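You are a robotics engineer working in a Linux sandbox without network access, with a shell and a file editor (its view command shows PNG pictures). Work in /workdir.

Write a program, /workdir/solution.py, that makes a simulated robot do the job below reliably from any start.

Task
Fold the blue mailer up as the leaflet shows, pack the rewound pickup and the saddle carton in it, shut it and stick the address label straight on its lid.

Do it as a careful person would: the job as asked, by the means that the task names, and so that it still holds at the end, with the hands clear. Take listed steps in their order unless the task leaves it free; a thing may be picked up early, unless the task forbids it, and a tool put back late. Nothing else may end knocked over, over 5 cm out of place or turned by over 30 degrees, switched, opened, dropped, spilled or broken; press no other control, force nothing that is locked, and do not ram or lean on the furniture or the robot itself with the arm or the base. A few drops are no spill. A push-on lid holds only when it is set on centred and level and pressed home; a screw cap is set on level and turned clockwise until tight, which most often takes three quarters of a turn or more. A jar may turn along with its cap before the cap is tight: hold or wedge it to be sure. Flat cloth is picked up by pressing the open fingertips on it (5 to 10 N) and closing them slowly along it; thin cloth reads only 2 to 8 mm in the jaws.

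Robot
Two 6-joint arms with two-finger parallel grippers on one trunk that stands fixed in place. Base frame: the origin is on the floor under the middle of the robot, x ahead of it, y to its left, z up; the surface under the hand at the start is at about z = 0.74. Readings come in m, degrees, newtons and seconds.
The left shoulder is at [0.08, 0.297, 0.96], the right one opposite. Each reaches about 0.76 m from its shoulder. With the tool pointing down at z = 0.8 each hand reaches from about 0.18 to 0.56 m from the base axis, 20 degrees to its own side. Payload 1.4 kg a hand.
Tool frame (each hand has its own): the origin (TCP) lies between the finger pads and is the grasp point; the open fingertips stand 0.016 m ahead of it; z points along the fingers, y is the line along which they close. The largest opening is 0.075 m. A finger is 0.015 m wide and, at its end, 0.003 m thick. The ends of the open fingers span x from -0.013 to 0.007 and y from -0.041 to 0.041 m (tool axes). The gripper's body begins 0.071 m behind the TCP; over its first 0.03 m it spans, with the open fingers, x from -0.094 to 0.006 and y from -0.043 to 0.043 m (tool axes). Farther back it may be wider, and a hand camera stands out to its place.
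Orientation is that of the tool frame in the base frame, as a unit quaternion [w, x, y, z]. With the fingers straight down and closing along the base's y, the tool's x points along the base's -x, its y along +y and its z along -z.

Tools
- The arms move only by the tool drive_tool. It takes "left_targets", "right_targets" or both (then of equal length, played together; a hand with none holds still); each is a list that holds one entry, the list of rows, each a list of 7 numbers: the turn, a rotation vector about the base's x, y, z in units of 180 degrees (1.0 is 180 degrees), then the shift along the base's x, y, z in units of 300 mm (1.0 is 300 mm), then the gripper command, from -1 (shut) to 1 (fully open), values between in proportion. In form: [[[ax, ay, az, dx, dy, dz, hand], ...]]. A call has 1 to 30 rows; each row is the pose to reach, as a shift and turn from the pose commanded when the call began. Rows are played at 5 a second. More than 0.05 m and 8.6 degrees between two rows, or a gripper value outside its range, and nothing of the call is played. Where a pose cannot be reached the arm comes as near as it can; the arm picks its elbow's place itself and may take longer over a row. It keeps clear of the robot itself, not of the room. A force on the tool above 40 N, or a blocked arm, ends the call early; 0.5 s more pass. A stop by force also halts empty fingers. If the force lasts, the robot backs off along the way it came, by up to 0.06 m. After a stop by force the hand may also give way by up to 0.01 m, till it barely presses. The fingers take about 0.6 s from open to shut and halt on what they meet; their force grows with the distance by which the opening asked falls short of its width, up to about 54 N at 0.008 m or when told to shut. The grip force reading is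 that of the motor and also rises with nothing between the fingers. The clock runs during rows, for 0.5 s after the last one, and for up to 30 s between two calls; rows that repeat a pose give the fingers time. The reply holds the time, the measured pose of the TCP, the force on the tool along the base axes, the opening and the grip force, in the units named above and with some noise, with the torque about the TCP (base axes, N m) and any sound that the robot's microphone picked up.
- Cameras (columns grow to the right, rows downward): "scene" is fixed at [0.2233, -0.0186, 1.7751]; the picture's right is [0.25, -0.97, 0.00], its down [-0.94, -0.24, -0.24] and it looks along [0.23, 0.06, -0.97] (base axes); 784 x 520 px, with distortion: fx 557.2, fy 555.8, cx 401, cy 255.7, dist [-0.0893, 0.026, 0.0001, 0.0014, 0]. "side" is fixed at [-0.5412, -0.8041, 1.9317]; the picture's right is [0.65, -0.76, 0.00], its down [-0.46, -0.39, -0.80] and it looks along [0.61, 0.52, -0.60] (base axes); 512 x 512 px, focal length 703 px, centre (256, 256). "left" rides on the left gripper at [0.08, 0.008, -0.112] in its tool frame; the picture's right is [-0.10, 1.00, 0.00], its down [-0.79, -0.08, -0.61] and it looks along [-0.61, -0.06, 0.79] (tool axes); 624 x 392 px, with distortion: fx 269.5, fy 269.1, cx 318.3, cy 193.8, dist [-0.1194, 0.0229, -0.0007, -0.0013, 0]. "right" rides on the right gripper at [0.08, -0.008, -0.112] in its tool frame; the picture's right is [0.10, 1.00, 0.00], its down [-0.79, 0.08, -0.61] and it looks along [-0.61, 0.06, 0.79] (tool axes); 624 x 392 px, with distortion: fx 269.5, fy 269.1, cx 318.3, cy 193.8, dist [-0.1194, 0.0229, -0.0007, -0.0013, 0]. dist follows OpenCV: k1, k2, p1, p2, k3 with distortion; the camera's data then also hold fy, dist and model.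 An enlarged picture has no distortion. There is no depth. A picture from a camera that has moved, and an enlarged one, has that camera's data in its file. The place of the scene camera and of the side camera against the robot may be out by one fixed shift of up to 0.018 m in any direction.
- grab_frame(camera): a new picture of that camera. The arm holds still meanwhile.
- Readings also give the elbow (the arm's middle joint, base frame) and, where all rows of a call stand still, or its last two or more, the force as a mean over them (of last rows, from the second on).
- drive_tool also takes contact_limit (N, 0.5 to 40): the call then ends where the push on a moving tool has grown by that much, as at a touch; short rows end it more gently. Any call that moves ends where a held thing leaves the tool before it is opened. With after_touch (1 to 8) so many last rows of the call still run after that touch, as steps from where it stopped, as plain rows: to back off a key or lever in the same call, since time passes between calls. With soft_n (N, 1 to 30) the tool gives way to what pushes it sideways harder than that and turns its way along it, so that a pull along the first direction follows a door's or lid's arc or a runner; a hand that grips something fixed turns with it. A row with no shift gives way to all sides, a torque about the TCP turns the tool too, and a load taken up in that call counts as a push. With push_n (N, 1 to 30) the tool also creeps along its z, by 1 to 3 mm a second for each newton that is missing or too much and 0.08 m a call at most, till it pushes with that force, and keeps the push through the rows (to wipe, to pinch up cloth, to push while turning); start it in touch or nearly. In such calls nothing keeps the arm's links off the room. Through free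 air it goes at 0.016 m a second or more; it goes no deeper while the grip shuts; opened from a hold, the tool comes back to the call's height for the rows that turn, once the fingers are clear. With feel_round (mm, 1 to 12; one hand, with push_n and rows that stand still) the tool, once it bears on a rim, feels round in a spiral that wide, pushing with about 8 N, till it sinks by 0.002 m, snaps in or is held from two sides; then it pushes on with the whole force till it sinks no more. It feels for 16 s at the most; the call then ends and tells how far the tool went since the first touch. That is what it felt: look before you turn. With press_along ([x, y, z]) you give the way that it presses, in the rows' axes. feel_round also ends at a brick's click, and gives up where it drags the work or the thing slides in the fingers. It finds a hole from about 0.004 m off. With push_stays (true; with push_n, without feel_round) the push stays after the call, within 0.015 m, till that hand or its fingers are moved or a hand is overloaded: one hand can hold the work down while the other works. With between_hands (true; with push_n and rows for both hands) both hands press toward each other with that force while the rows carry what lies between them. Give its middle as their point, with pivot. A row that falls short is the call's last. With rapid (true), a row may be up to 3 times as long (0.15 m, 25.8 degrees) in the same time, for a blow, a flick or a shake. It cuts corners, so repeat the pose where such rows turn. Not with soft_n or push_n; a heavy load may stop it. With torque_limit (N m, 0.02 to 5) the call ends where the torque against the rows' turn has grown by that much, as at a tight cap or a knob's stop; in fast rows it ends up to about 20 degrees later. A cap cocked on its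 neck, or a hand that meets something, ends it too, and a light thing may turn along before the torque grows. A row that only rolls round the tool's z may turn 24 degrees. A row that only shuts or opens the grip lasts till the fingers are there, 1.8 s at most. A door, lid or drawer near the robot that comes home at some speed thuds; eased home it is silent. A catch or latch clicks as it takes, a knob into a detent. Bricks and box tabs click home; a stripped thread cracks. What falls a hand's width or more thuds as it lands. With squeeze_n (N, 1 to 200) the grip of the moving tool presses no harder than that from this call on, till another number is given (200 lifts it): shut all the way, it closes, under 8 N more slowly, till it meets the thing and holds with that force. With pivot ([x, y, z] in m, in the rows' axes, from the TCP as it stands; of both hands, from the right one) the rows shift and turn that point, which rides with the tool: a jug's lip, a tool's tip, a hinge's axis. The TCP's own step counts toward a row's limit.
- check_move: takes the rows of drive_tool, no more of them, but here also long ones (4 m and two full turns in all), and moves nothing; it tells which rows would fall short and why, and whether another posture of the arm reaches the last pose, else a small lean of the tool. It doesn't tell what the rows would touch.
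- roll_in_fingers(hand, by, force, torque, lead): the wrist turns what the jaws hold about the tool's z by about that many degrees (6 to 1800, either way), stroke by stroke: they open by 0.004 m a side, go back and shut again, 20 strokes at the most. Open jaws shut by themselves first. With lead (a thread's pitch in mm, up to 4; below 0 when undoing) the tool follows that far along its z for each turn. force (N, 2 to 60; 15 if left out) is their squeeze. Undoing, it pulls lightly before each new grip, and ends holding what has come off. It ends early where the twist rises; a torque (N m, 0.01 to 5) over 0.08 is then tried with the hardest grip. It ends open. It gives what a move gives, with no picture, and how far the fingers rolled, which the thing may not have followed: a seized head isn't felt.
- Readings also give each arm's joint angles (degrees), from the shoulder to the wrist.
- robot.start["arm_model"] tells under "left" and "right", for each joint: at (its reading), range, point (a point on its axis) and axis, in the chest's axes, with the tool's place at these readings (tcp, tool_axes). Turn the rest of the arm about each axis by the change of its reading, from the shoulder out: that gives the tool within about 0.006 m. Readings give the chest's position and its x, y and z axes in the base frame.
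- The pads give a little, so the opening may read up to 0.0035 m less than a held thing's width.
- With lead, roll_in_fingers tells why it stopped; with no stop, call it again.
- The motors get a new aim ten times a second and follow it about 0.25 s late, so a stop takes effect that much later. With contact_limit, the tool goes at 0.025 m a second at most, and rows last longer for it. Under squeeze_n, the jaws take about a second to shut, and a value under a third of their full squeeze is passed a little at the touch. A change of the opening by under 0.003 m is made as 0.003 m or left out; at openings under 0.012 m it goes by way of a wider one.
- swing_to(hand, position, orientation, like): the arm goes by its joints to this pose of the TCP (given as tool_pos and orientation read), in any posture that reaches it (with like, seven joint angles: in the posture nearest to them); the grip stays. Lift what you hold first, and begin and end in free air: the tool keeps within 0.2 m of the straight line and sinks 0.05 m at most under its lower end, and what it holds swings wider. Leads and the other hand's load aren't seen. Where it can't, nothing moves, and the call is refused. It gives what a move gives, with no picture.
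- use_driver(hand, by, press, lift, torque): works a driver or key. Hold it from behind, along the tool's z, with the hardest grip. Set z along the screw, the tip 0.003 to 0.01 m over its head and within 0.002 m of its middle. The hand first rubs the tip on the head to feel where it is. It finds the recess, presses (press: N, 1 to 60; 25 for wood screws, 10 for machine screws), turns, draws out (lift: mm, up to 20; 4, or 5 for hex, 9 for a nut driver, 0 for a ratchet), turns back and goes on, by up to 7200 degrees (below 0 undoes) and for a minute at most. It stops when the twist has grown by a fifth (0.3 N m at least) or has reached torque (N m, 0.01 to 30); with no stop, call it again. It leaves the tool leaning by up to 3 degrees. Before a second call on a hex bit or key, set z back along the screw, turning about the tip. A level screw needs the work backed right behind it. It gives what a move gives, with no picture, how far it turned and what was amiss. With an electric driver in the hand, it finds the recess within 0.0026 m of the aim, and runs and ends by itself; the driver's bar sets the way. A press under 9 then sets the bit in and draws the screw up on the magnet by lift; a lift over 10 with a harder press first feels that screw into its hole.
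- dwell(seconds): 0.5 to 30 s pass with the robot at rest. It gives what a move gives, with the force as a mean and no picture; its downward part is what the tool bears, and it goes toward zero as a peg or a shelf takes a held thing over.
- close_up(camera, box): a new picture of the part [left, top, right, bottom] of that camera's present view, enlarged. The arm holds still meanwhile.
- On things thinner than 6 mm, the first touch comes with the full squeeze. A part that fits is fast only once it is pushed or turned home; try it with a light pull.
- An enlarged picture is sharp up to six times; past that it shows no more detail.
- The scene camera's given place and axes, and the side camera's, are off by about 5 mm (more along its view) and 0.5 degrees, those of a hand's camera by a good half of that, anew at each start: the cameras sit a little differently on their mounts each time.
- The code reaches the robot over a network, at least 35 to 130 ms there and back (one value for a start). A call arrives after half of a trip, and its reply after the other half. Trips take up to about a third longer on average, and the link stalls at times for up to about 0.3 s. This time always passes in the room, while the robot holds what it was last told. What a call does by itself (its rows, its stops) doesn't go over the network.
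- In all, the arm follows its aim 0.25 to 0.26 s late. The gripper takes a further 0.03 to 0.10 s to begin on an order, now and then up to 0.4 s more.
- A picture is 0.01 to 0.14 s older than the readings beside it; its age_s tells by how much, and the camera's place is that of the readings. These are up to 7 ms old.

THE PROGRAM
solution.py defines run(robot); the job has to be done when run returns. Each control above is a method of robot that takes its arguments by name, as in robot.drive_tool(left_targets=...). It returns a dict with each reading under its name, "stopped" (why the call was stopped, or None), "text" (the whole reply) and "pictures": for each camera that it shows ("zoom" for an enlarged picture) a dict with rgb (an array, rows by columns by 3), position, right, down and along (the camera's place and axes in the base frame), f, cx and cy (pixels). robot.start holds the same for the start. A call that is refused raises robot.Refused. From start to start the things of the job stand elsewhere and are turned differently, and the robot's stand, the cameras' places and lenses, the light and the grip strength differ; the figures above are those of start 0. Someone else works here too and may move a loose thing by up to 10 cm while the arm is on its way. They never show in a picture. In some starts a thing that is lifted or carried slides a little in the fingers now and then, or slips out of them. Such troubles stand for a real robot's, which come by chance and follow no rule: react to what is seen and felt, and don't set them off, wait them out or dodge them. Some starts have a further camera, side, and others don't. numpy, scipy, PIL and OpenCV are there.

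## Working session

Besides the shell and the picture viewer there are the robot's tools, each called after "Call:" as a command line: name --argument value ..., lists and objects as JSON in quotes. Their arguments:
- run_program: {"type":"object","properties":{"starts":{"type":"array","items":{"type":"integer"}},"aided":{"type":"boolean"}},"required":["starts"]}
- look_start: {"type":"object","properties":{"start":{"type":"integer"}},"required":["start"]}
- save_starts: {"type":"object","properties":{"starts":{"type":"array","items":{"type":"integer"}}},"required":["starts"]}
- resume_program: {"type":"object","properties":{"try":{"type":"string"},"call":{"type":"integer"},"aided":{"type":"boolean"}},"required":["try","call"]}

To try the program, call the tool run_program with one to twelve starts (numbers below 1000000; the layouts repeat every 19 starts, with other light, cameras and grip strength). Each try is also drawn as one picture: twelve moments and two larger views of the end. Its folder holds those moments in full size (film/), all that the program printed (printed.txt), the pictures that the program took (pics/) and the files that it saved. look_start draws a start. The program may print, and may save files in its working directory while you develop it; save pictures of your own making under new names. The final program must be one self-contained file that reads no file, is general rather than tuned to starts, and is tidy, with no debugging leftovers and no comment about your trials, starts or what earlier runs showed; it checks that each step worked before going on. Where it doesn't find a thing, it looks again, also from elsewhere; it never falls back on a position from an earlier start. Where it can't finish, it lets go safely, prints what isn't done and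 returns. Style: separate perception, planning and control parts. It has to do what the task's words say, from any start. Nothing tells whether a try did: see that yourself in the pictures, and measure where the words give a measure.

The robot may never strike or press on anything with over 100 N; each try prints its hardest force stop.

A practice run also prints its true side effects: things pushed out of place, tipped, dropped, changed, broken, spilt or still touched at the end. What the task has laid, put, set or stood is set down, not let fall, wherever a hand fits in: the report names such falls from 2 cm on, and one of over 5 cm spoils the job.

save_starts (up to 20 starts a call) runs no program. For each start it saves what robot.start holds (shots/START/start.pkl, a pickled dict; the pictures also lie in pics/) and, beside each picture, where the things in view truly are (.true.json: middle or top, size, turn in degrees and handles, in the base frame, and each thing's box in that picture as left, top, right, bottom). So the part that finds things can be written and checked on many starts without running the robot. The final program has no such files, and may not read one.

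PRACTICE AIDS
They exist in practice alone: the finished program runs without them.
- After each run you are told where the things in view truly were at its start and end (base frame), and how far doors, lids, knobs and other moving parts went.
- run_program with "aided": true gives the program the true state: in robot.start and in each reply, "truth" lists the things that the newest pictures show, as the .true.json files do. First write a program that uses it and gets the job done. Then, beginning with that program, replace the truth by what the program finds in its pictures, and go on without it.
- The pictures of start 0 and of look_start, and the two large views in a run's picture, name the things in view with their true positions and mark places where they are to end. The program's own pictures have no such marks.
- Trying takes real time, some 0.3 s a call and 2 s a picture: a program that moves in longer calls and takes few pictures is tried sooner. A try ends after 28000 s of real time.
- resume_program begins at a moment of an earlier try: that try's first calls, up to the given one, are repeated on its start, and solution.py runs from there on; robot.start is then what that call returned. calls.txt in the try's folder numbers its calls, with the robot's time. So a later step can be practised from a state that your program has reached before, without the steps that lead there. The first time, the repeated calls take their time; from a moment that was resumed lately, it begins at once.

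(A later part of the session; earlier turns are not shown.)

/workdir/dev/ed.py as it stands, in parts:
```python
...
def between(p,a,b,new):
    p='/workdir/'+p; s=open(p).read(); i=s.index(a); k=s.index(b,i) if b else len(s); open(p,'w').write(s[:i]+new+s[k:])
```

```bash
cd /workdir; wc -l src/*.py; cat /tmp/e3.py; grep -n "class Calibration" -A110 src/40_perception.py
```

```text
   102 src/10_geometry.py
   158 src/20_things.py
   149 src/30_arm.py
   315 src/40_perception.py
   167 src/45_tracking.py
   208 src/50_planning.py
   594 src/55_strokes.py
   198 src/57_places.py
   178 src/60_control.py
   612 src/70_job.py
  2681 total
import sys; sys.path.insert(0,'dev'); from ed import *
A='src/30_arm.py'; P='src/40_perception.py'; C='src/60_control.py'; J='src/70_job.py'
sub(A,"MOST_LEAD = 125.0\n","MOST_LEAD = 125.0\nPOINTING_DOWN = np.radians((0, 20, 95, 65, 90, 0))\n")
sub(A,'''        self.zero_error = np.zeros(6)
        self.load = NO_LOAD
''','''        self.zero_error, self.shift = np.zeros(6), np.zeros(3)
        self.load = NO_LOAD

    def set_errors(self, zero_error, shift):
        """With the hand pointing down its place is read about right, so that a shift of the whole arm goes with the wrist's errors."""
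        askew = POINTING_DOWN + zero_error * (0, 0, 0, 1, 1, 1)
        self.zero_error, self.shift = zero_error, shift + (self.forward(POINTING_DOWN) - self.forward(askew))[:3, 3]
''')
sub(A,"shoulder = self.root + SHOULDER_OUT","shoulder = self.root + self.shift + SHOULDER_OUT")
sub(A,"FINGER_TIP) - self.root\n","FINGER_TIP) - self.root - self.shift\n")
between(P,'    def camera_frame(self, view, zero_error=None','def find_figure','''    def camera_frame(self, view):
        if view.hand is None:
            return view.given @ small_motion(self.mounts["scene"])
        arm = self.arms[view.hand]
        return arm.forward(view.motor + arm.zero_error + view.sag) @ view.mount @ small_motion(self.mounts[view.hand])

    def solve(self, blank):
        """Fit the arms' errors, the cameras' mounts and the blank's pose; gives that pose."""
        spread = np.r_[([0.6, 1, 0.8, 2.5, 1.8, 2.6] + [3] * 3 + [2.5] * 3 + [0.3] * 3) * 2, [9] * 3, [0.5] * 3, 30, 30, 5]

        def adopt(x):
            for hand, part in zip(HANDS, x[:30].reshape(2, 15)):
                self.arms[hand].set_errors(np.radians(part[:6]), part[6:9])
                self.mounts[hand] = part[9:]
            self.mounts["scene"] = x[30:36]
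            return blank @ flat_pose(*x[36:], 0)

        def errors(x):
            frame = adopt(x)
            edges = [edge_errors(view, edges, frame, self.camera_frame(view)) * 3 / np.sqrt(len(edges[0])) for view, edges in self.sightings]
            tips = [view.project(point, view.mount @ small_motion(self.mounts[hand])) - pixel
                    for hand in HANDS for view, point, pixel in self.fingertips[hand]]
            return np.concatenate([x / spread] + edges + tips)

        return adopt(least_squares(errors, np.zeros(len(spread)), x_scale=spread, loss="soft_l1", max_nfev=25).x)


''')
between(C,'        return pose(1000 * np.array(self.reply[f"{hand}_tool_pos"]), axes)','    def tip(self','''        return pose(1000 * np.array(self.reply[f"{hand}_tool_pos"]) + self.arms[hand].shift, axes) @ TIP_IN_TOOL

    def calibrate(self, blank):
        blank = self.calibration.solve(blank)
        self.command = {hand: pose(arm.shift) @ self.command[hand] for hand, arm in self.arms.items()}
        return blank

''')
sub(J,"Mailer(calibration.solve(self.mailer.frame))","Mailer(rig.calibrate(self.mailer.frame))")
sub('dev/job.py',"def upgrade(j):\n","def upgrade(j):\n    for a in j.rig.arms.values(): a.__dict__.setdefault('shift',np.zeros(3))\n")
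270:class Calibration:
271-    """What the readings and the cameras' data are off by, found from pictures of the flat blank."""
272-
273-    def __init__(self, arms):
274-        self.arms = arms
275-        self.mounts = {camera: np.zeros(6) for camera in (*HANDS, "scene")}
276-        self.sightings = []
277-        self.fingertips = {hand: [] for hand in HANDS}
278-
279-    def camera_frame(self, view, zero_error=None, mount=None):
280-        if view.hand is None:
281-            mount = self.mounts["scene"] if mount is None else mount
282-            return view.given @ small_motion(mount)
283-        arm = self.arms[view.hand]
284-        zero_error = arm.zero_error if zero_error is None else zero_error
285-        mount = self.mounts[view.hand] if mount is None else mount
286-        return arm.forward(view.motor + zero_error + view.sag) @ view.mount @ small_motion(mount)
287-
288-    def solve(self, blank):
289-        """Fit the joints' zero errors, the cameras' mounts and the blank's pose; gives that pose."""
290-        spread = np.r_[[1.5] * 12, ([2.5] * 3 + [0.3] * 3) * 2, [11] * 3, [0.5] * 3, 30, 30, 5]
291-
292-        def unpack(x):
293-            zero = {"left": np.radians(x[:6]), "right": np.radians(x[6:12]), None: None}
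294-            mounts = {"left": x[12:18], "right": x[18:24], None: x[24:30]}
295-            return zero, mounts, blank @ flat_pose(*x[30:], 0)
296-
297-        def errors(x):
298-            zero, mounts, frame = unpack(x)
299-            parts = [x / spread]
300-            for view, edges in self.sightings:
301-                camera = self.camera_frame(view, zero[view.hand], mounts[view.hand])
302-                parts.append(edge_errors(view, edges, frame, camera) * 3 / np.sqrt(len(edges[0])))
303-            for hand in HANDS:
304-                for view, point, pixel in self.fingertips[hand]:
305-                    camera = view.mount @ small_motion(mounts[hand])
306-                    parts.append(view.project(point, camera) - pixel)
307-            return np.concatenate(parts)
308-
309-        zero, mounts, frame = unpack(least_squares(errors, np.zeros(33), x_scale=spread, loss="soft_l1", max_nfev=20).x)
310-        for hand in HANDS:
311-            self.arms[hand].zero_error, self.mounts[hand] = zero[hand], mounts[hand]
312-        self.mounts["scene"] = mounts[None]
313-        return frame
314-
315-
```

```bash
cd /workdir; cat src/60_control.py
```

```text
# ======================================================================================
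# Control
# ======================================================================================

HARDEST_PUSH = 8.5


class Rig:
    """Drives the arms along true fingertip poses and takes calibrated pictures."""

    def __init__(self, robot):
        self.robot = robot
        self.reply = start = robot.start
        self.arms = {hand: Arm(hand, start["arm_model"][hand], start["chest position"]) for hand in HANDS}
        self.calibration = Calibration(self.arms)
        self.lenses = {name: View(picture) for name, picture in start["pictures"].items()}
        self.mounts = {hand: inverse(self.read_tip(hand)) @ self.lenses[hand].given for hand in HANDS}
        self.command = {hand: self.read_tip(hand) for hand in HANDS}
        self.grip = dict.fromkeys(HANDS, FULL_OPENING)
        self.unsure = set()
        self.clicks = 0

    def read_tip(self, hand):
        w, x, y, z = self.reply[f"{hand}_orientation"]
        axes = Rotation.from_quat([x, y, z, w]).as_matrix()
        return pose(1000 * np.array(self.reply[f"{hand}_tool_pos"]), axes) @ TIP_IN_TOOL

    def motor(self, hand):
        return np.radians(np.array(self.reply[f"{hand}_joint angles"])[REAL_JOINTS])

    def tip(self, hand):
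        """Where the fingertips truly are."""
        arm = self.arms[hand]
        return arm.forward(arm.true_joints(arm.solve(self.read_tip(hand))[0]))

    def opening(self, hand):
        return 1000 * self.reply[f"{hand}_opening"]

    def force(self, hand):
        return np.array(self.reply[f"{hand}_wrist_force"])

    def balls(self, hand):
        return self.arms[hand].balls(self.arms[hand].solve(self.tip(hand))[0][None], self.opening(hand))

    def claims(self, hand):
        """The spheres that the other arm has to keep clear of: where this one is, and where it is told to be."""
        arm = self.arms[hand]
        return np.concatenate([self.balls(hand), arm.balls(arm.solve(self.command[hand])[0][None], self.opening(hand))])

    def commanded(self, hand, stop):
        """The pose to command so that the fingertips truly come to a stop's pose and press with its force."""
        arm = self.arms[hand]
        q, slack = arm.solve(stop.pose)
        if slack < -12:
            raise Trouble(f"a pose is out of the {hand} arm's reach")
        return arm.forward(arm.aim(q, stop.force))

    def follow(self, hand, stops, hold=1, **options):
        """Move a hand through some stops and keep it at the last for some rows; gives False if the robot cut the move short."""
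        poses = np.array([self.command[hand]] + [self.commanded(hand, stop) for stop in stops])
        grips = np.array([self.grip[hand]] + [stop.opening for stop in stops])
        steps = np.array([stop.speed for stop in stops]) / 5
        durations = [np.linalg.norm(np.diff(poses[:, :3, 3], axis=0), axis=1) / np.minimum(steps, 42),
                     np.linalg.norm(turn_between(poses[:-1], poses[1:]), axis=1) / np.minimum(steps * 0.6, 7.5),
                     np.abs(np.diff(grips)) / (2 * steps)]
        clock = np.r_[0, np.cumsum(1e-6 + np.max(durations, 0))]
        times = np.r_[np.linspace(0, clock[-1], int(np.ceil(clock[-1])) + 1)[1:], [clock[-1]] * hold]
        places = np.interp(times, clock, np.arange(len(clock)))
        legs = np.minimum(places.astype(int), len(stops) - 1)
        rows = [(blend(*poses[leg:leg + 2], place - leg), grip) for leg, place, grip in zip(legs, places, np.interp(times, clock, grips))]
        nudges = 0
        while rows:
            played, why = self.send(hand, rows[:30], **options)
            rows = rows[played:]
            if "out of reach" in why and nudges < 6:
                nudges, away = nudges + 1, self.arms[hand].mirror * Y if "other arm" in why else X
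                rows = [(pose((3 + nudges) * max(1 - i / 10, 0) * away) @ tip, grip) for i, (tip, grip) in enumerate(rows)]
            elif why and "left the tool" not in why:
                return False
            if why:
                rows = self.lead_in(hand, *rows[0]) + rows[1:]
        return True

    def push(self, hand, stops, holding=None):
        """Follow stops that press on the card; where the fingers lag, press harder until they get there.

        If the other hand holds the card at a stop, it takes up the push, and the stops go along as far as it gives."""
        def given(stop):
            return self.tip(other) @ inverse(held) @ stop.pose if holding else stop.pose

        arm, other, more = self.arms[hand], OTHER[hand], 0.0
        held = self.tip(other)
        for stop in stops:
            way, q = unit(stop.force if stop.toward is None else stop.toward), arm.solve(stop.pose)[0]
            give, planned = (arm.forward(q + arm.lead(q, way)) - stop.pose)[:3, 3] @ way, stop.force @ way
            for _ in range(4):
                more = np.clip(more, -planned, HARDEST_PUSH - planned)
                if holding:
                    self.follow(other, [Stop(holding.pose, stop.mailer, 0, holding.force - stop.force * (1, 1, 0), speed=150)], hold=0)
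                self.follow(hand, [Stop(given(stop), stop.mailer, stop.opening, stop.force + more * way, speed=stop.speed)], hold=0)
                lag, hardest = (given(stop) - self.tip(hand))[:3, 3] @ way, planned + more > HARDEST_PUSH - 0.1
                more += 0.9 * lag / give
                if lag < 3 or hardest:
                    break

    def lead_in(self, hand, tip, grip):
        """Rows from the present command to another that is near."""
        return [(blend(self.command[hand], tip, share), grip) for share in (0.25, 0.5, 0.75, 1)]

    def send(self, hand, rows, **options):
        """Play (pose, opening) rows; gives how many were played and, if not all, why."""
        before = self.command[hand]
        start, tools = before @ inverse(TIP_IN_TOOL), np.array([tip for tip, _ in rows]) @ inverse(TIP_IN_TOOL)
        targets = np.c_[turn_between(start, tools) / 180, (tools - start)[:, :3, 3] / 300, [2 * grip / FULL_OPENING - 1 for _, grip in rows]]
        self.reply = self.robot.drive_tool(**{f"{hand}_targets": [targets.tolist()]}, **options)
        self.clicks += "click" in self.reply["text"]
        short = re.search(r"out of reach.*?row (\d+)(.*?)(?:short by ([\d.]+) m|$)", self.reply["text"], re.M)
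        why = self.reply["stopped"] or (short[0] if short else "")
        row = re.search(r"row (\d+)", why)
        last = min(int(row[1]), len(rows)) - 1 if row else len(rows) - 1
        self.command[hand], self.grip[hand] = rows[last]
        if self.reply["stopped"]:
            self.take_readings(renew=OTHER[hand] if "left the tool" in why else None)
        elif short:
            before = rows[last - 1][0] if last else before
            step = np.linalg.norm((self.command[hand] - before)[:3, 3]) + 1e-6
            self.command[hand] = blend(self.command[hand], before, min(1000 * float(short[3] or 0) / step, 1))
            self.unsure.add(hand)
        return last + (not why), why

    def take_readings(self, renew):
        """After a stop both arms are told to stay where they are; one of them may have its push renewed."""
        pushing, self.command = self.command, {hand: self.read_tip(hand) for hand in HANDS}
        self.unsure = set(HANDS)
        if renew and np.linalg.norm((pushing[renew] - self.command[renew])[:3, 3]) > 8:
            self.send(renew, self.lead_in(renew, pushing[renew], self.grip[renew]))

    def settle(self, hand):
        """After a stop or a row that fell short it is not known just where a hand is told to be; in free air, tell it anew."""
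        if hand in self.unsure:
            tip = self.read_tip(hand)
            with contextlib.suppress(self.robot.Refused):
                self.reply = self.robot.swing_to(hand=hand, position=self.reply[f"{hand}_tool_pos"], like=self.reply[f"{hand}_joint angles"],
                                                 orientation=self.reply[f"{hand}_orientation"])
            self.command[hand] = tip
            self.unsure.remove(hand)

    def wait(self, seconds):
        self.reply = self.robot.dwell(seconds=seconds)

    def look(self, camera, around=None, radius=None):
        """A picture, enlarged to a ball round a point if one is given."""
        if around is None:
            self.reply = self.reply | self.robot.grab_frame(camera=camera)
            return self.placed(View(self.reply["pictures"][camera]), camera)
        lens = self.lenses[camera]
        frame = self.camera_frame(camera)
        half = radius * lens.focal[0] / np.linalg.norm(around - frame[:3, 3]) * lens.size / lens.size[1]
        half = np.clip(half, lens.size / 12, lens.size / 2 - 1)
        middle = np.clip(lens.project(around, frame), half, lens.size - half)
        self.reply = self.reply | self.robot.close_up(camera=camera, box=[int(v) for v in (*middle - half, *middle + half)])
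        return self.placed(View(self.reply["pictures"]["zoom"]), camera)

    def camera_frame(self, camera):
        mount = small_motion(self.calibration.mounts.get(camera, np.zeros(6)))
        return (self.tip(camera) @ self.mounts[camera] if camera in HANDS else self.lenses[camera].given) @ mount

    def placed(self, view, camera):
        if camera in HANDS:
            arm = self.arms[camera]
            view.hand, view.mount = camera, self.mounts[camera]
            view.motor = arm.solve(self.read_tip(camera))[0]
            view.sag = arm.sag(view.motor)
        view.frame = self.camera_frame(camera)
        view.arms = np.concatenate([np.c_[self.balls(hand)[0], BALL_RADII] for hand in HANDS])
        return view
```

```bash
cd /workdir; python3 - <<'E'
s=open('/tmp/e3.py').read()
head=s[:s.index("sub(A,\"MOST_LEAD")]
rest=s[s.index("between(P,"):]
rest=rest.replace("'def find_figure',","'',")
exec(head+rest)
E
tail -c 300 src/40_perception.py | cat -A | tail -6; cat /tmp/t.py; cat dev/job.py dev/off.py dev/full.py dev/mk.sh
```

```text
                    for hand in HANDS for view, point, pixel in self.fingertips[hand]]$
            return np.concatenate([x / spread] + edges + tips)$
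$
        return adopt(least_squares(errors, np.zeros(len(spread)), x_scale=spread, loss="soft_l1", max_nfev=25).x)$
$
$
import sys; sys.path.insert(0,'/tmp'); from cal2 import *
E=[]
for n in D:
    arms,S,F,true,bel=D[n]
    for a in arms.values(): a.shift=np.zeros(3); a.zero_error=np.zeros(6)
    c=Calibration(arms); c.sightings=S; c.fingertips=F; t=time.time(); f=c.solve(bel@flat_pose(10,-10,1,0)); E.append(np.r_[(f-true)[:2,3],yaw_of(inverse(true)@f),time.time()-t])
    if n==38:
        pic=json.load(open('runs/106_start38/pics/340_left.json')); pic['rgb']=cv2.imread('runs/106_start38/pics/340_left.png')[...,::-1].copy(); v=View(pic); a=arms['left']; v.hand='left'; v.mount=S[1][0].mount
        v.motor=a.solve(pose(a.shift)@v.given@inverse(v.mount))[0]; v.sag=a.sag(v.motor); v.frame=c.camera_frame(v); v.arms=np.zeros((0,4))
        print(a.forward(a.true_joints(v.motor))[:3,3],find_figure(v,FIGURES['carton'],(595,366),30,np.arange(100,140,8)))
print(np.mean(E,0),np.std(E,0))
# ---------------- dev job
Final=Job; final_run=run
class Job(Final):
    every=99; quiet=True; fix=np.eye(4); last=None
    def __init__(s,robot): Final.__init__(s,Spy(robot))
    def calibrate(s):
        Final.calibrate(s); cal=s.rig.calibration; spy=s.rig.robot
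        print('cal',np.round(np.percentile([float(np.std(edge_errors(v,e,s.mailer.frame,cal.camera_frame(v)))) for v,e in cal.sightings],(50,100)),1),len(cal.sightings))
        if spy.truth: s.fix=s.mailer.frame@inverse(spy.frame())
        cal.fingertips={h:[] for h in HANDS}
    def fit(s,view,old):
        dd=dict(s.doubts); t=time.time(); ok=Final.fit(s,view,old); spy=s.rig.robot; d=inverse(old.frame)@s.mailer.frame; A=s.mailer.angles; e=''
        if spy.truth:
            keep(s,view,old,dd)
            if 'blue mailer' in spy.fresh and ok:
                m=inverse(s.mailer.frame)@s.fix@spy.frame()
                if np.linalg.norm(m[:2,3])>7 or abs(yaw_of(m))>3: e=f' OFF{np.round(m[:2,3]).astype(int).tolist()}y{yaw_of(m):.0f}'
                elif spy.truth['blue mailer']['tilt']<3: s.fix=blend(s.fix,s.mailer.frame@inverse(spy.frame()),0.5)
        T={k:a for k,a in spy.angles().items() if k in spy.fresh}
        print(f'[{spy.n}] {"seen" if ok else "UNSEEN"} {(view.hand or "s")[0]} d{np.round(d[:3,3]).astype(int).tolist()}y{yaw_of(d):.0f}{e}'.replace(', ',','),' '.join(f'{SHORT[k]}={a:.0f}'+(f'?{s.doubts[k]:.0f}' if s.doubts[k]>6 else '')+(f'!{T[k]:.0f}' if abs(T.get(k,a)-a)>4 else '') for k,a in A.items() if k not in s.fast and (abs(a)>3.5 or abs(T.get(k,a)-a)>4)))
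        if getattr(s,'cheat',0): s.mailer=s.mailer.folded({k:a for k,a in T.items() if k not in s.fast})
        return ok
    def choose(s,ways,others=None):
        t=time.time()
        try: way,st=Final.choose(s,ways,others)
        except Trouble: diagnose(s,ways,4,others); raise
        if way is s.last: return way,st
        s.last=way; a,b=st[0][0].mailer.frame,sum(st,[])[-1].mailer.frame; P=lambda f:f'({f[0,3]:.0f},{f[1,3]:.0f},{yaw_of(f):.0f})'
        print(f'WAY {way.hand} {way.maker.__name__}{str([round(float(d)) if isinstance(d,float) else d for d in way.details if not isinstance(d,(dict,np.ndarray,list))]).replace(" ","")} {P(a)}{"" if np.allclose(a,b) else "->"+P(b)}',s.attitude(sum(st,[]))); return way,st
    def pin(s,hand,pin): Final.pin(s,hand,pin); s.show('pin '+s.attitude([pin])+' ',hand,s.pins[hand][0])
    def true_item(s,name):
        t=s.rig.robot.truth.get({'pickup':'rewound pickup','carton':'saddle carton','feeder':'label feeder','leaflet':'leaflet'}[name]); return f"{np.round(np.array(t['centre'])*1000).astype(int).tolist()} {t['yaw']:.0f} t{t.get('tilt')}" if t else '-'
    def survey(s):
        Final.survey(s); print('survey',s.room.near_edge,s.room.left_edge,*[f'{n}{np.round(f[:2,3]).astype(int).tolist()}{yaw_of(f):.0f}/{s.true_item(n)}' for n,f in s.things.items() if n!='leaflet'])
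    def transfer(s,way):
        name=way.details[0]; print('transfer',name,way.hand,way.details[2:4]); Final.transfer(s,way); b=s.things[name]; print('moved',name,'->',b[:2,3],round(yaw_of(b)),name in s.packed); checkpoint(s,s.rig,str(s.rig.robot.n))
    def spot(s,name,cam,*a):
        was=s.things[name]; ok=Final.spot(s,name,cam,*a); b=s.things[name]; print(f'[{s.rig.robot.n}] spot',name,cam,ok,b[:2,3],round(yaw_of(b)),'d',(b-was)[:2,3],'true',s.true_item(name)); return ok
    def show(s,tag,hand,stop=None):
        rig=s.rig; spy=rig.robot; I=inverse(s.mailer.frame); T=I@rig.tip(hand); want=(stop.mailer if stop else s.mailer).angles
        e=I[:3,:3]@(rig.tip(hand)-stop.pose)[:3,3] if stop else np.zeros(0); r=lambda v:str(np.round(v).astype(int).tolist()).replace(' ',''); M=''
        if 'blue mailer' in spy.fresh:
            m=inverse((stop.mailer if stop else s.mailer).frame)@s.fix@spy.frame(); M=f' M{r(m[:2,3])}y{yaw_of(m):.0f}t{spy.truth["blue mailer"]["tilt"]}'
        print(f'[{spy.n}] {tag} {hand[0]}{r(T[:3,3])} e{r(e)} F{r(I[:3,:3]@rig.force(hand))} o{rig.opening(hand):.1f}{M}',
              ' '.join(f'{SHORT[k]}={a:.0f}/{want[k]:.0f}' for k,a in spy.angles().items() if k in spy.fresh and k not in s.fast and max(abs(a-s.mailer.angles[k]),abs(a-want[k]))>4.5))
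    def attitude(s,stops):
        I=inverse(s.mailer.frame); f=lambda v: f'{np.degrees(np.arctan2(v[1],v[0])):.0f}'
        o=[f'{np.degrees(np.arccos(min(-T[2,2],1))):.0f}@{f(-T[:3,2])}c{f(T[:3,0])}' for T in (I@x.pose for x in stops)]
        o=[x for i,x in enumerate(o) if i==0 or x!=o[i-1]]
        return ' '.join(o if len(o)<5 else [o[int(i)] for i in np.linspace(0,len(o)-1,4)])
    def zoom(s,h,name,r=35): save(s.rig.look(h,s.rig.tip(h)[:3,3],r),name)
    def play(s,hand,stops,hold=1):
        for i in range(0,len(stops),s.every):
            part=stops[i:i+s.every]; s.rig.follow(hand,part,hold); s.show(f'{i+len(part)}/{len(stops)}',hand,part[-1])
        if stops: s.expect(stops[-1].mailer)
    def push(s,hand,stops,holding):
        f=s.rig.follow; o=OTHER[hand]; held=s.rig.tip(o)
        def follow(h,st,*a,**k):
            r=f(h,st,*a,**k)
            if h==hand and (getattr(s,'loud',0) or st[0].mailer is stops[-1].mailer):
                I=inverse(s.mailer.frame); d=s.rig.tip(o); x=''
                if holding: x=f' H{np.round(I[:3,:3]@(d-held)[:3,3]).astype(int).tolist()}r{np.round(I[:3,:3]@turn_between(held,d)).astype(int).tolist()}o{s.rig.opening(o):.1f}'.replace(', ',',')
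                s.show(f'push {np.linalg.norm(st[0].force):.1f}N{x}',h,st[0])
            return r
        s.rig.follow=follow
        try: Final.push(s,hand,stops,holding)
        finally: del s.rig.follow
    def latch(s,side,hand,pinch):
        f=s.rig.follow
        def follow(h,st,*a,**k):
            r=f(h,st,*a,**k); s.show('latch',h,st[-1]); return r
        if s.every<9: s.rig.follow=follow
        try: Final.latch(s,side,hand,pinch)
        finally: s.rig.__dict__.pop('follow',0)
    def perform(s,way,*a,**k):
        Final.perform(s,way,*a,**k); checkpoint(s,s.rig,str(s.rig.robot.n))
    def way_for(s,*steps,**k):
        t=time.time(); c=best_way(s.rig.arms,s.room,s.mailer,steps[0](s.mailer),helped=True)[0]
        print('cost',round(c,1))
        if c>7: diagnose(s,steps[0](s.mailer),1)
        return Final.way_for(s,*steps,**k)
STEPS='get_ready clear_table raise_walls fold_ears roll_sides pack fold_flaps shut_lid label finish'.split()
def do(j,first='get_ready',last='finish'):
    """Run some steps with the log in log.txt and a short account printed."""
    import sys,io,contextlib,traceback
    class Tee:
        def __init__(s): s.f=open('log.txt','w'); s.out=sys.stdout
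        def write(s,t):
            s.f.write(t); s.f.flush()
            if t.startswith('Trying'): s.out.write(f'[{j.rig.robot.n}] '+t[16:110]+'\n')
        def flush(s): pass
    t=time.time(); marks=[]; err=''; SPY[:]=[j]
    with contextlib.redirect_stdout(Tee()):
        try:
            for name in STEPS[STEPS.index(first):STEPS.index(last)+1]:
                print('=====',name); getattr(j,name)(); checkpoint(j,j.rig,name); marks.append(f'{name}:{j.rig.robot.n}')
        except Exception as e:
            err=f'FAILED {name} [{j.rig.robot.n}] {e!r}'[:200]; print(''.join(traceback.format_exc().splitlines(1)[-9:])); checkpoint(j,j.rig,'fail')
    print(*marks,err or 'OK',f'{time.time()-t:.0f}s')
def keep(j,v,old,doubts):
    spy=j.rig.robot; os.makedirs('views',exist_ok=True)
    d={k:getattr(v,k) for k in ('frame','given','focal','centre','dist','hand')}; d['jpg']=cv2.imencode('.jpg',v.rgb,[1,97])[1]
    d|=dict(truth=j.fix@spy.frame(),angles=j.mailer.angles|{k:a for k,a in spy.angles().items() if k in spy.fresh},fresh=set(spy.fresh),guess=(old.frame,old.angles),doubts=doubts,balls=[j.rig.balls(h)[0] for h in HANDS],things=dict(j.things),fast=dict(j.fast),packed=dict(j.packed))
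    pickle.dump(d,open(f'views/{spy.n:03d}.pkl','wb'))
def resume(robot,*paths):
    def off(p):
        r=Un(open('/workdir/runs/'+p,'rb')).load()[0].rig.reply; return sum(np.abs(np.subtract(r[k],robot.start[k])).sum() for k in ('left_tool_pos','right_tool_pos'))
    path=min(paths,key=off); print('from',path)
    j,spy=restore(robot,'/workdir/runs/'+path); j.rig.robot=spy; j.rig.reply=robot.start; j.mailer=j.mailer.folded({})
    for a in j.rig.arms.values(): a.load=NO_LOAD
    upgrade(j)
    return j
def why(arm,room,stops,others=None):
    for i,st in enumerate(stops):
        ok=np.flatnonzero(np.isfinite(st.cost)); q,js=arm.solve(st.poses[ok]); g=js>4; o=f'stop {i}: n {len(ok)} joints ok {g.sum()} (best {js.max(initial=-99):.0f})'
        if g.any():
            b=arm.balls(q[g],st.opening); sl=room.slack(b,st.mailer,st.touch,st.ignore,others); k=sl.argmax(); o+=f' room ok {(sl>-3).sum()} (best {sl.max():.1f})'
            if sl.max()<0:
                c=b[k]; parts={n:st.mailer.distances(c,[n])-BALL_RADII-(CLEAR_IN_TOUCH if n in st.touch else CLEAR) for n in PANELS if n not in st.ignore}
                parts|={n:B.distances(c)-BALL_RADII-CLEAR for n,B in (room.blocks|{'platform':PLATFORM}).items() if n not in st.ignore}
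                parts['table']=c[:,2]-BALL_RADII-TABLE-(CLEAR_IN_TOUCH if 'table' in st.touch else CLEAR)
                o+=' '+' '.join(f'{n}:{v.min():.0f}(back {BALL_BACK[v.argmin()]:.0f})' for n,v in parts.items() if v.min()<0)
            if (sl>-3).any(): continue
        print(o)
    for n in range(1,len(stops)+1):
        if not np.isfinite(plan_stroke(arm,room,stops[:n],others)): print('dies at',n-1); break
    I=inverse(stops[0].mailer.frame); f=lambda v: f'{np.degrees(np.arctan2(v[1],v[0])):.0f}'
    for k in (max(n-2,0),n-1):
        st=stops[k]; c=rate(arm,room,st,np.arange(len(st.cost)),others); o=np.argsort(c)[:8]
        print(k,np.isfinite(c).sum(),[f'{np.degrees(np.arccos(min(-T[2,2],1))):.0f}@{f(-T[:3,2])}c{f(T[:3,0])}:{x:.1f}' for T,x in zip(I@st.poses[o],c[o])])
def reason(arm,room,st,others=None):
    ok=np.flatnonzero(np.isfinite(st.cost)); q,js=arm.solve(st.poses[ok]); g=js>4
    if not g.any():
        k=js.argmax(); d=np.degrees(np.minimum(q[k]-arm.limits[:,0],arm.limits[:,1]-q[k])); return f'j{d.argmin()}:{js[k]:.0f}'
    b=arm.balls(q[g],st.opening); sl=room.slack(b,st.mailer,st.touch,st.ignore,others); c=b[sl.argmax()]
    if sl.max()>room.least: return 'turn'
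    parts={SHORT.get(n,n):st.mailer.distances(c,[n])-BALL_RADII-(CLEAR_IN_TOUCH if n in st.touch else CLEAR) for n in PANELS if n not in st.ignore}
    parts|={n:B.distances(c)-BALL_RADII-(14 if n=='platform' else CLEAR) for n,B in (room.blocks|{'platform':PLATFORM}).items() if n not in st.ignore}
    parts['table']=c[:,2]-BALL_RADII-TABLE-(CLEAR_IN_TOUCH if 'table' in st.touch else CLEAR)
    n=min(parts,key=lambda n:parts[n].min()); return f'{n}:{parts[n].min():.0f}b{BALL_BACK[parts[n].argmin()]:.0f}'
def diagnose(j,ways,n=8,others=None):
    got=[]
    for w in ways:
        k,h,c=[d for d in w.details if not isinstance(d,(dict,np.ndarray))],w.hand,w.cost
        stops=sum(w.strokes(j.mailer),[]); arm=j.rig.arms[h]
        bad=[i for i,st in enumerate(stops) if not np.isfinite(rate(arm,j.room,st,np.flatnonzero(np.isfinite(st.cost)),others)).any()]
        got.append((len(bad)+c/10,h,k,bad,stops))
    for _,h,k,bad,stops in sorted(got,key=lambda g:g[0])[:n]:
        print(h[0],k,len(stops),' '.join(f'{i}={reason(j.rig.arms[h],j.room,stops[i],others)}' for i in bad[:7]) or f'{plan_stroke(j.rig.arms[h],j.room,stops,others):.1f}')
def upgrade(j):
    for a in j.rig.arms.values(): a.__dict__.setdefault('shift',np.zeros(3))
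    j.every=99; j.rig.unsure=set(HANDS); j.room.least=-6.0

_plan_route=plan_route
def plan_route(*a):
    t=time.time()
    try: return _plan_route(*a)
    except Trouble:
        with open(f'route_{int(time.time())%10000}.pkl','wb') as f: Pk(f).dump(a)
        raise
    finally:
        if time.time()-t>3: print(f'route took {time.time()-t:.0f}s')
def peek(j,hand):
    """dev: a side view of the box with a free hand"""
    s=SIDE[hand]; arm=j.rig.arms[hand]
    for lean,d in itertools.product((30,20,10,0),(190,220,160)):
        tip=j.mailer.frame@pose((s*d,-25,60),turn(Y,s*lean)@turn(Z,90+90*s)@DOWN); q,sl=arm.solve(tip)
        if sl>5 and j.room.slack(arm.balls(q[None],75),j.mailer,others=j.rig.claims(OTHER[hand]))[0]>5:
            j.go(hand,tip,75); return True

_read_label=read_label; SPY=[]
def read_label(view,e):
    a=_read_label(view,e)
    if SPY:
        j=SPY[0]; spy=j.rig.robot; t=spy.truth.get('address label'); os.makedirs('labels',exist_ok=True)
        pickle.dump((dict(frame=view.frame,given=view.given,focal=view.focal,centre=view.centre,dist=view.dist,hand=view.hand,jpg=cv2.imencode('.jpg',view.rgb,[1,97])[1],balls=[j.rig.balls(h)[0] for h in HANDS],e=e,t=t,M=j.mailer.frame)),open(f'labels/{spy.n:03d}.pkl','wb'))
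        print(f'[{spy.n}] label amiss',a if a is None else (a[:2,3],round(yaw_of(a),1)),'exp',(inverse(j.mailer.frame)@e)[:3,3],'true',t and (apply(inverse(spy.frame()),np.array(t['centre'])*1000),round(t['yaw']-yaw_of(spy.frame()),1),t['tilt']))
    return a
# offline use: from off import *
import os,glob
_src=''.join(open(f).read() for f in sorted(glob.glob('/workdir/src/*.py'))+['/workdir/dev/harness.py','/workdir/dev/job.py'])
exec(compile(_src,'all','exec'),globals())
def load(path):
    o=Un(open('/workdir/runs/'+path,'rb')).load()
    return o
def job(path):
    j,n,truth=load(path); j.truth=truth; return j
def run(robot):
    watchdog(3600); do(Job(robot))
#!/bin/bash
cd /workdir; cat src/*.py dev/harness.py dev/job.py "$@" > solution.py; python3 -m py_compile solution.py; date +%T
```

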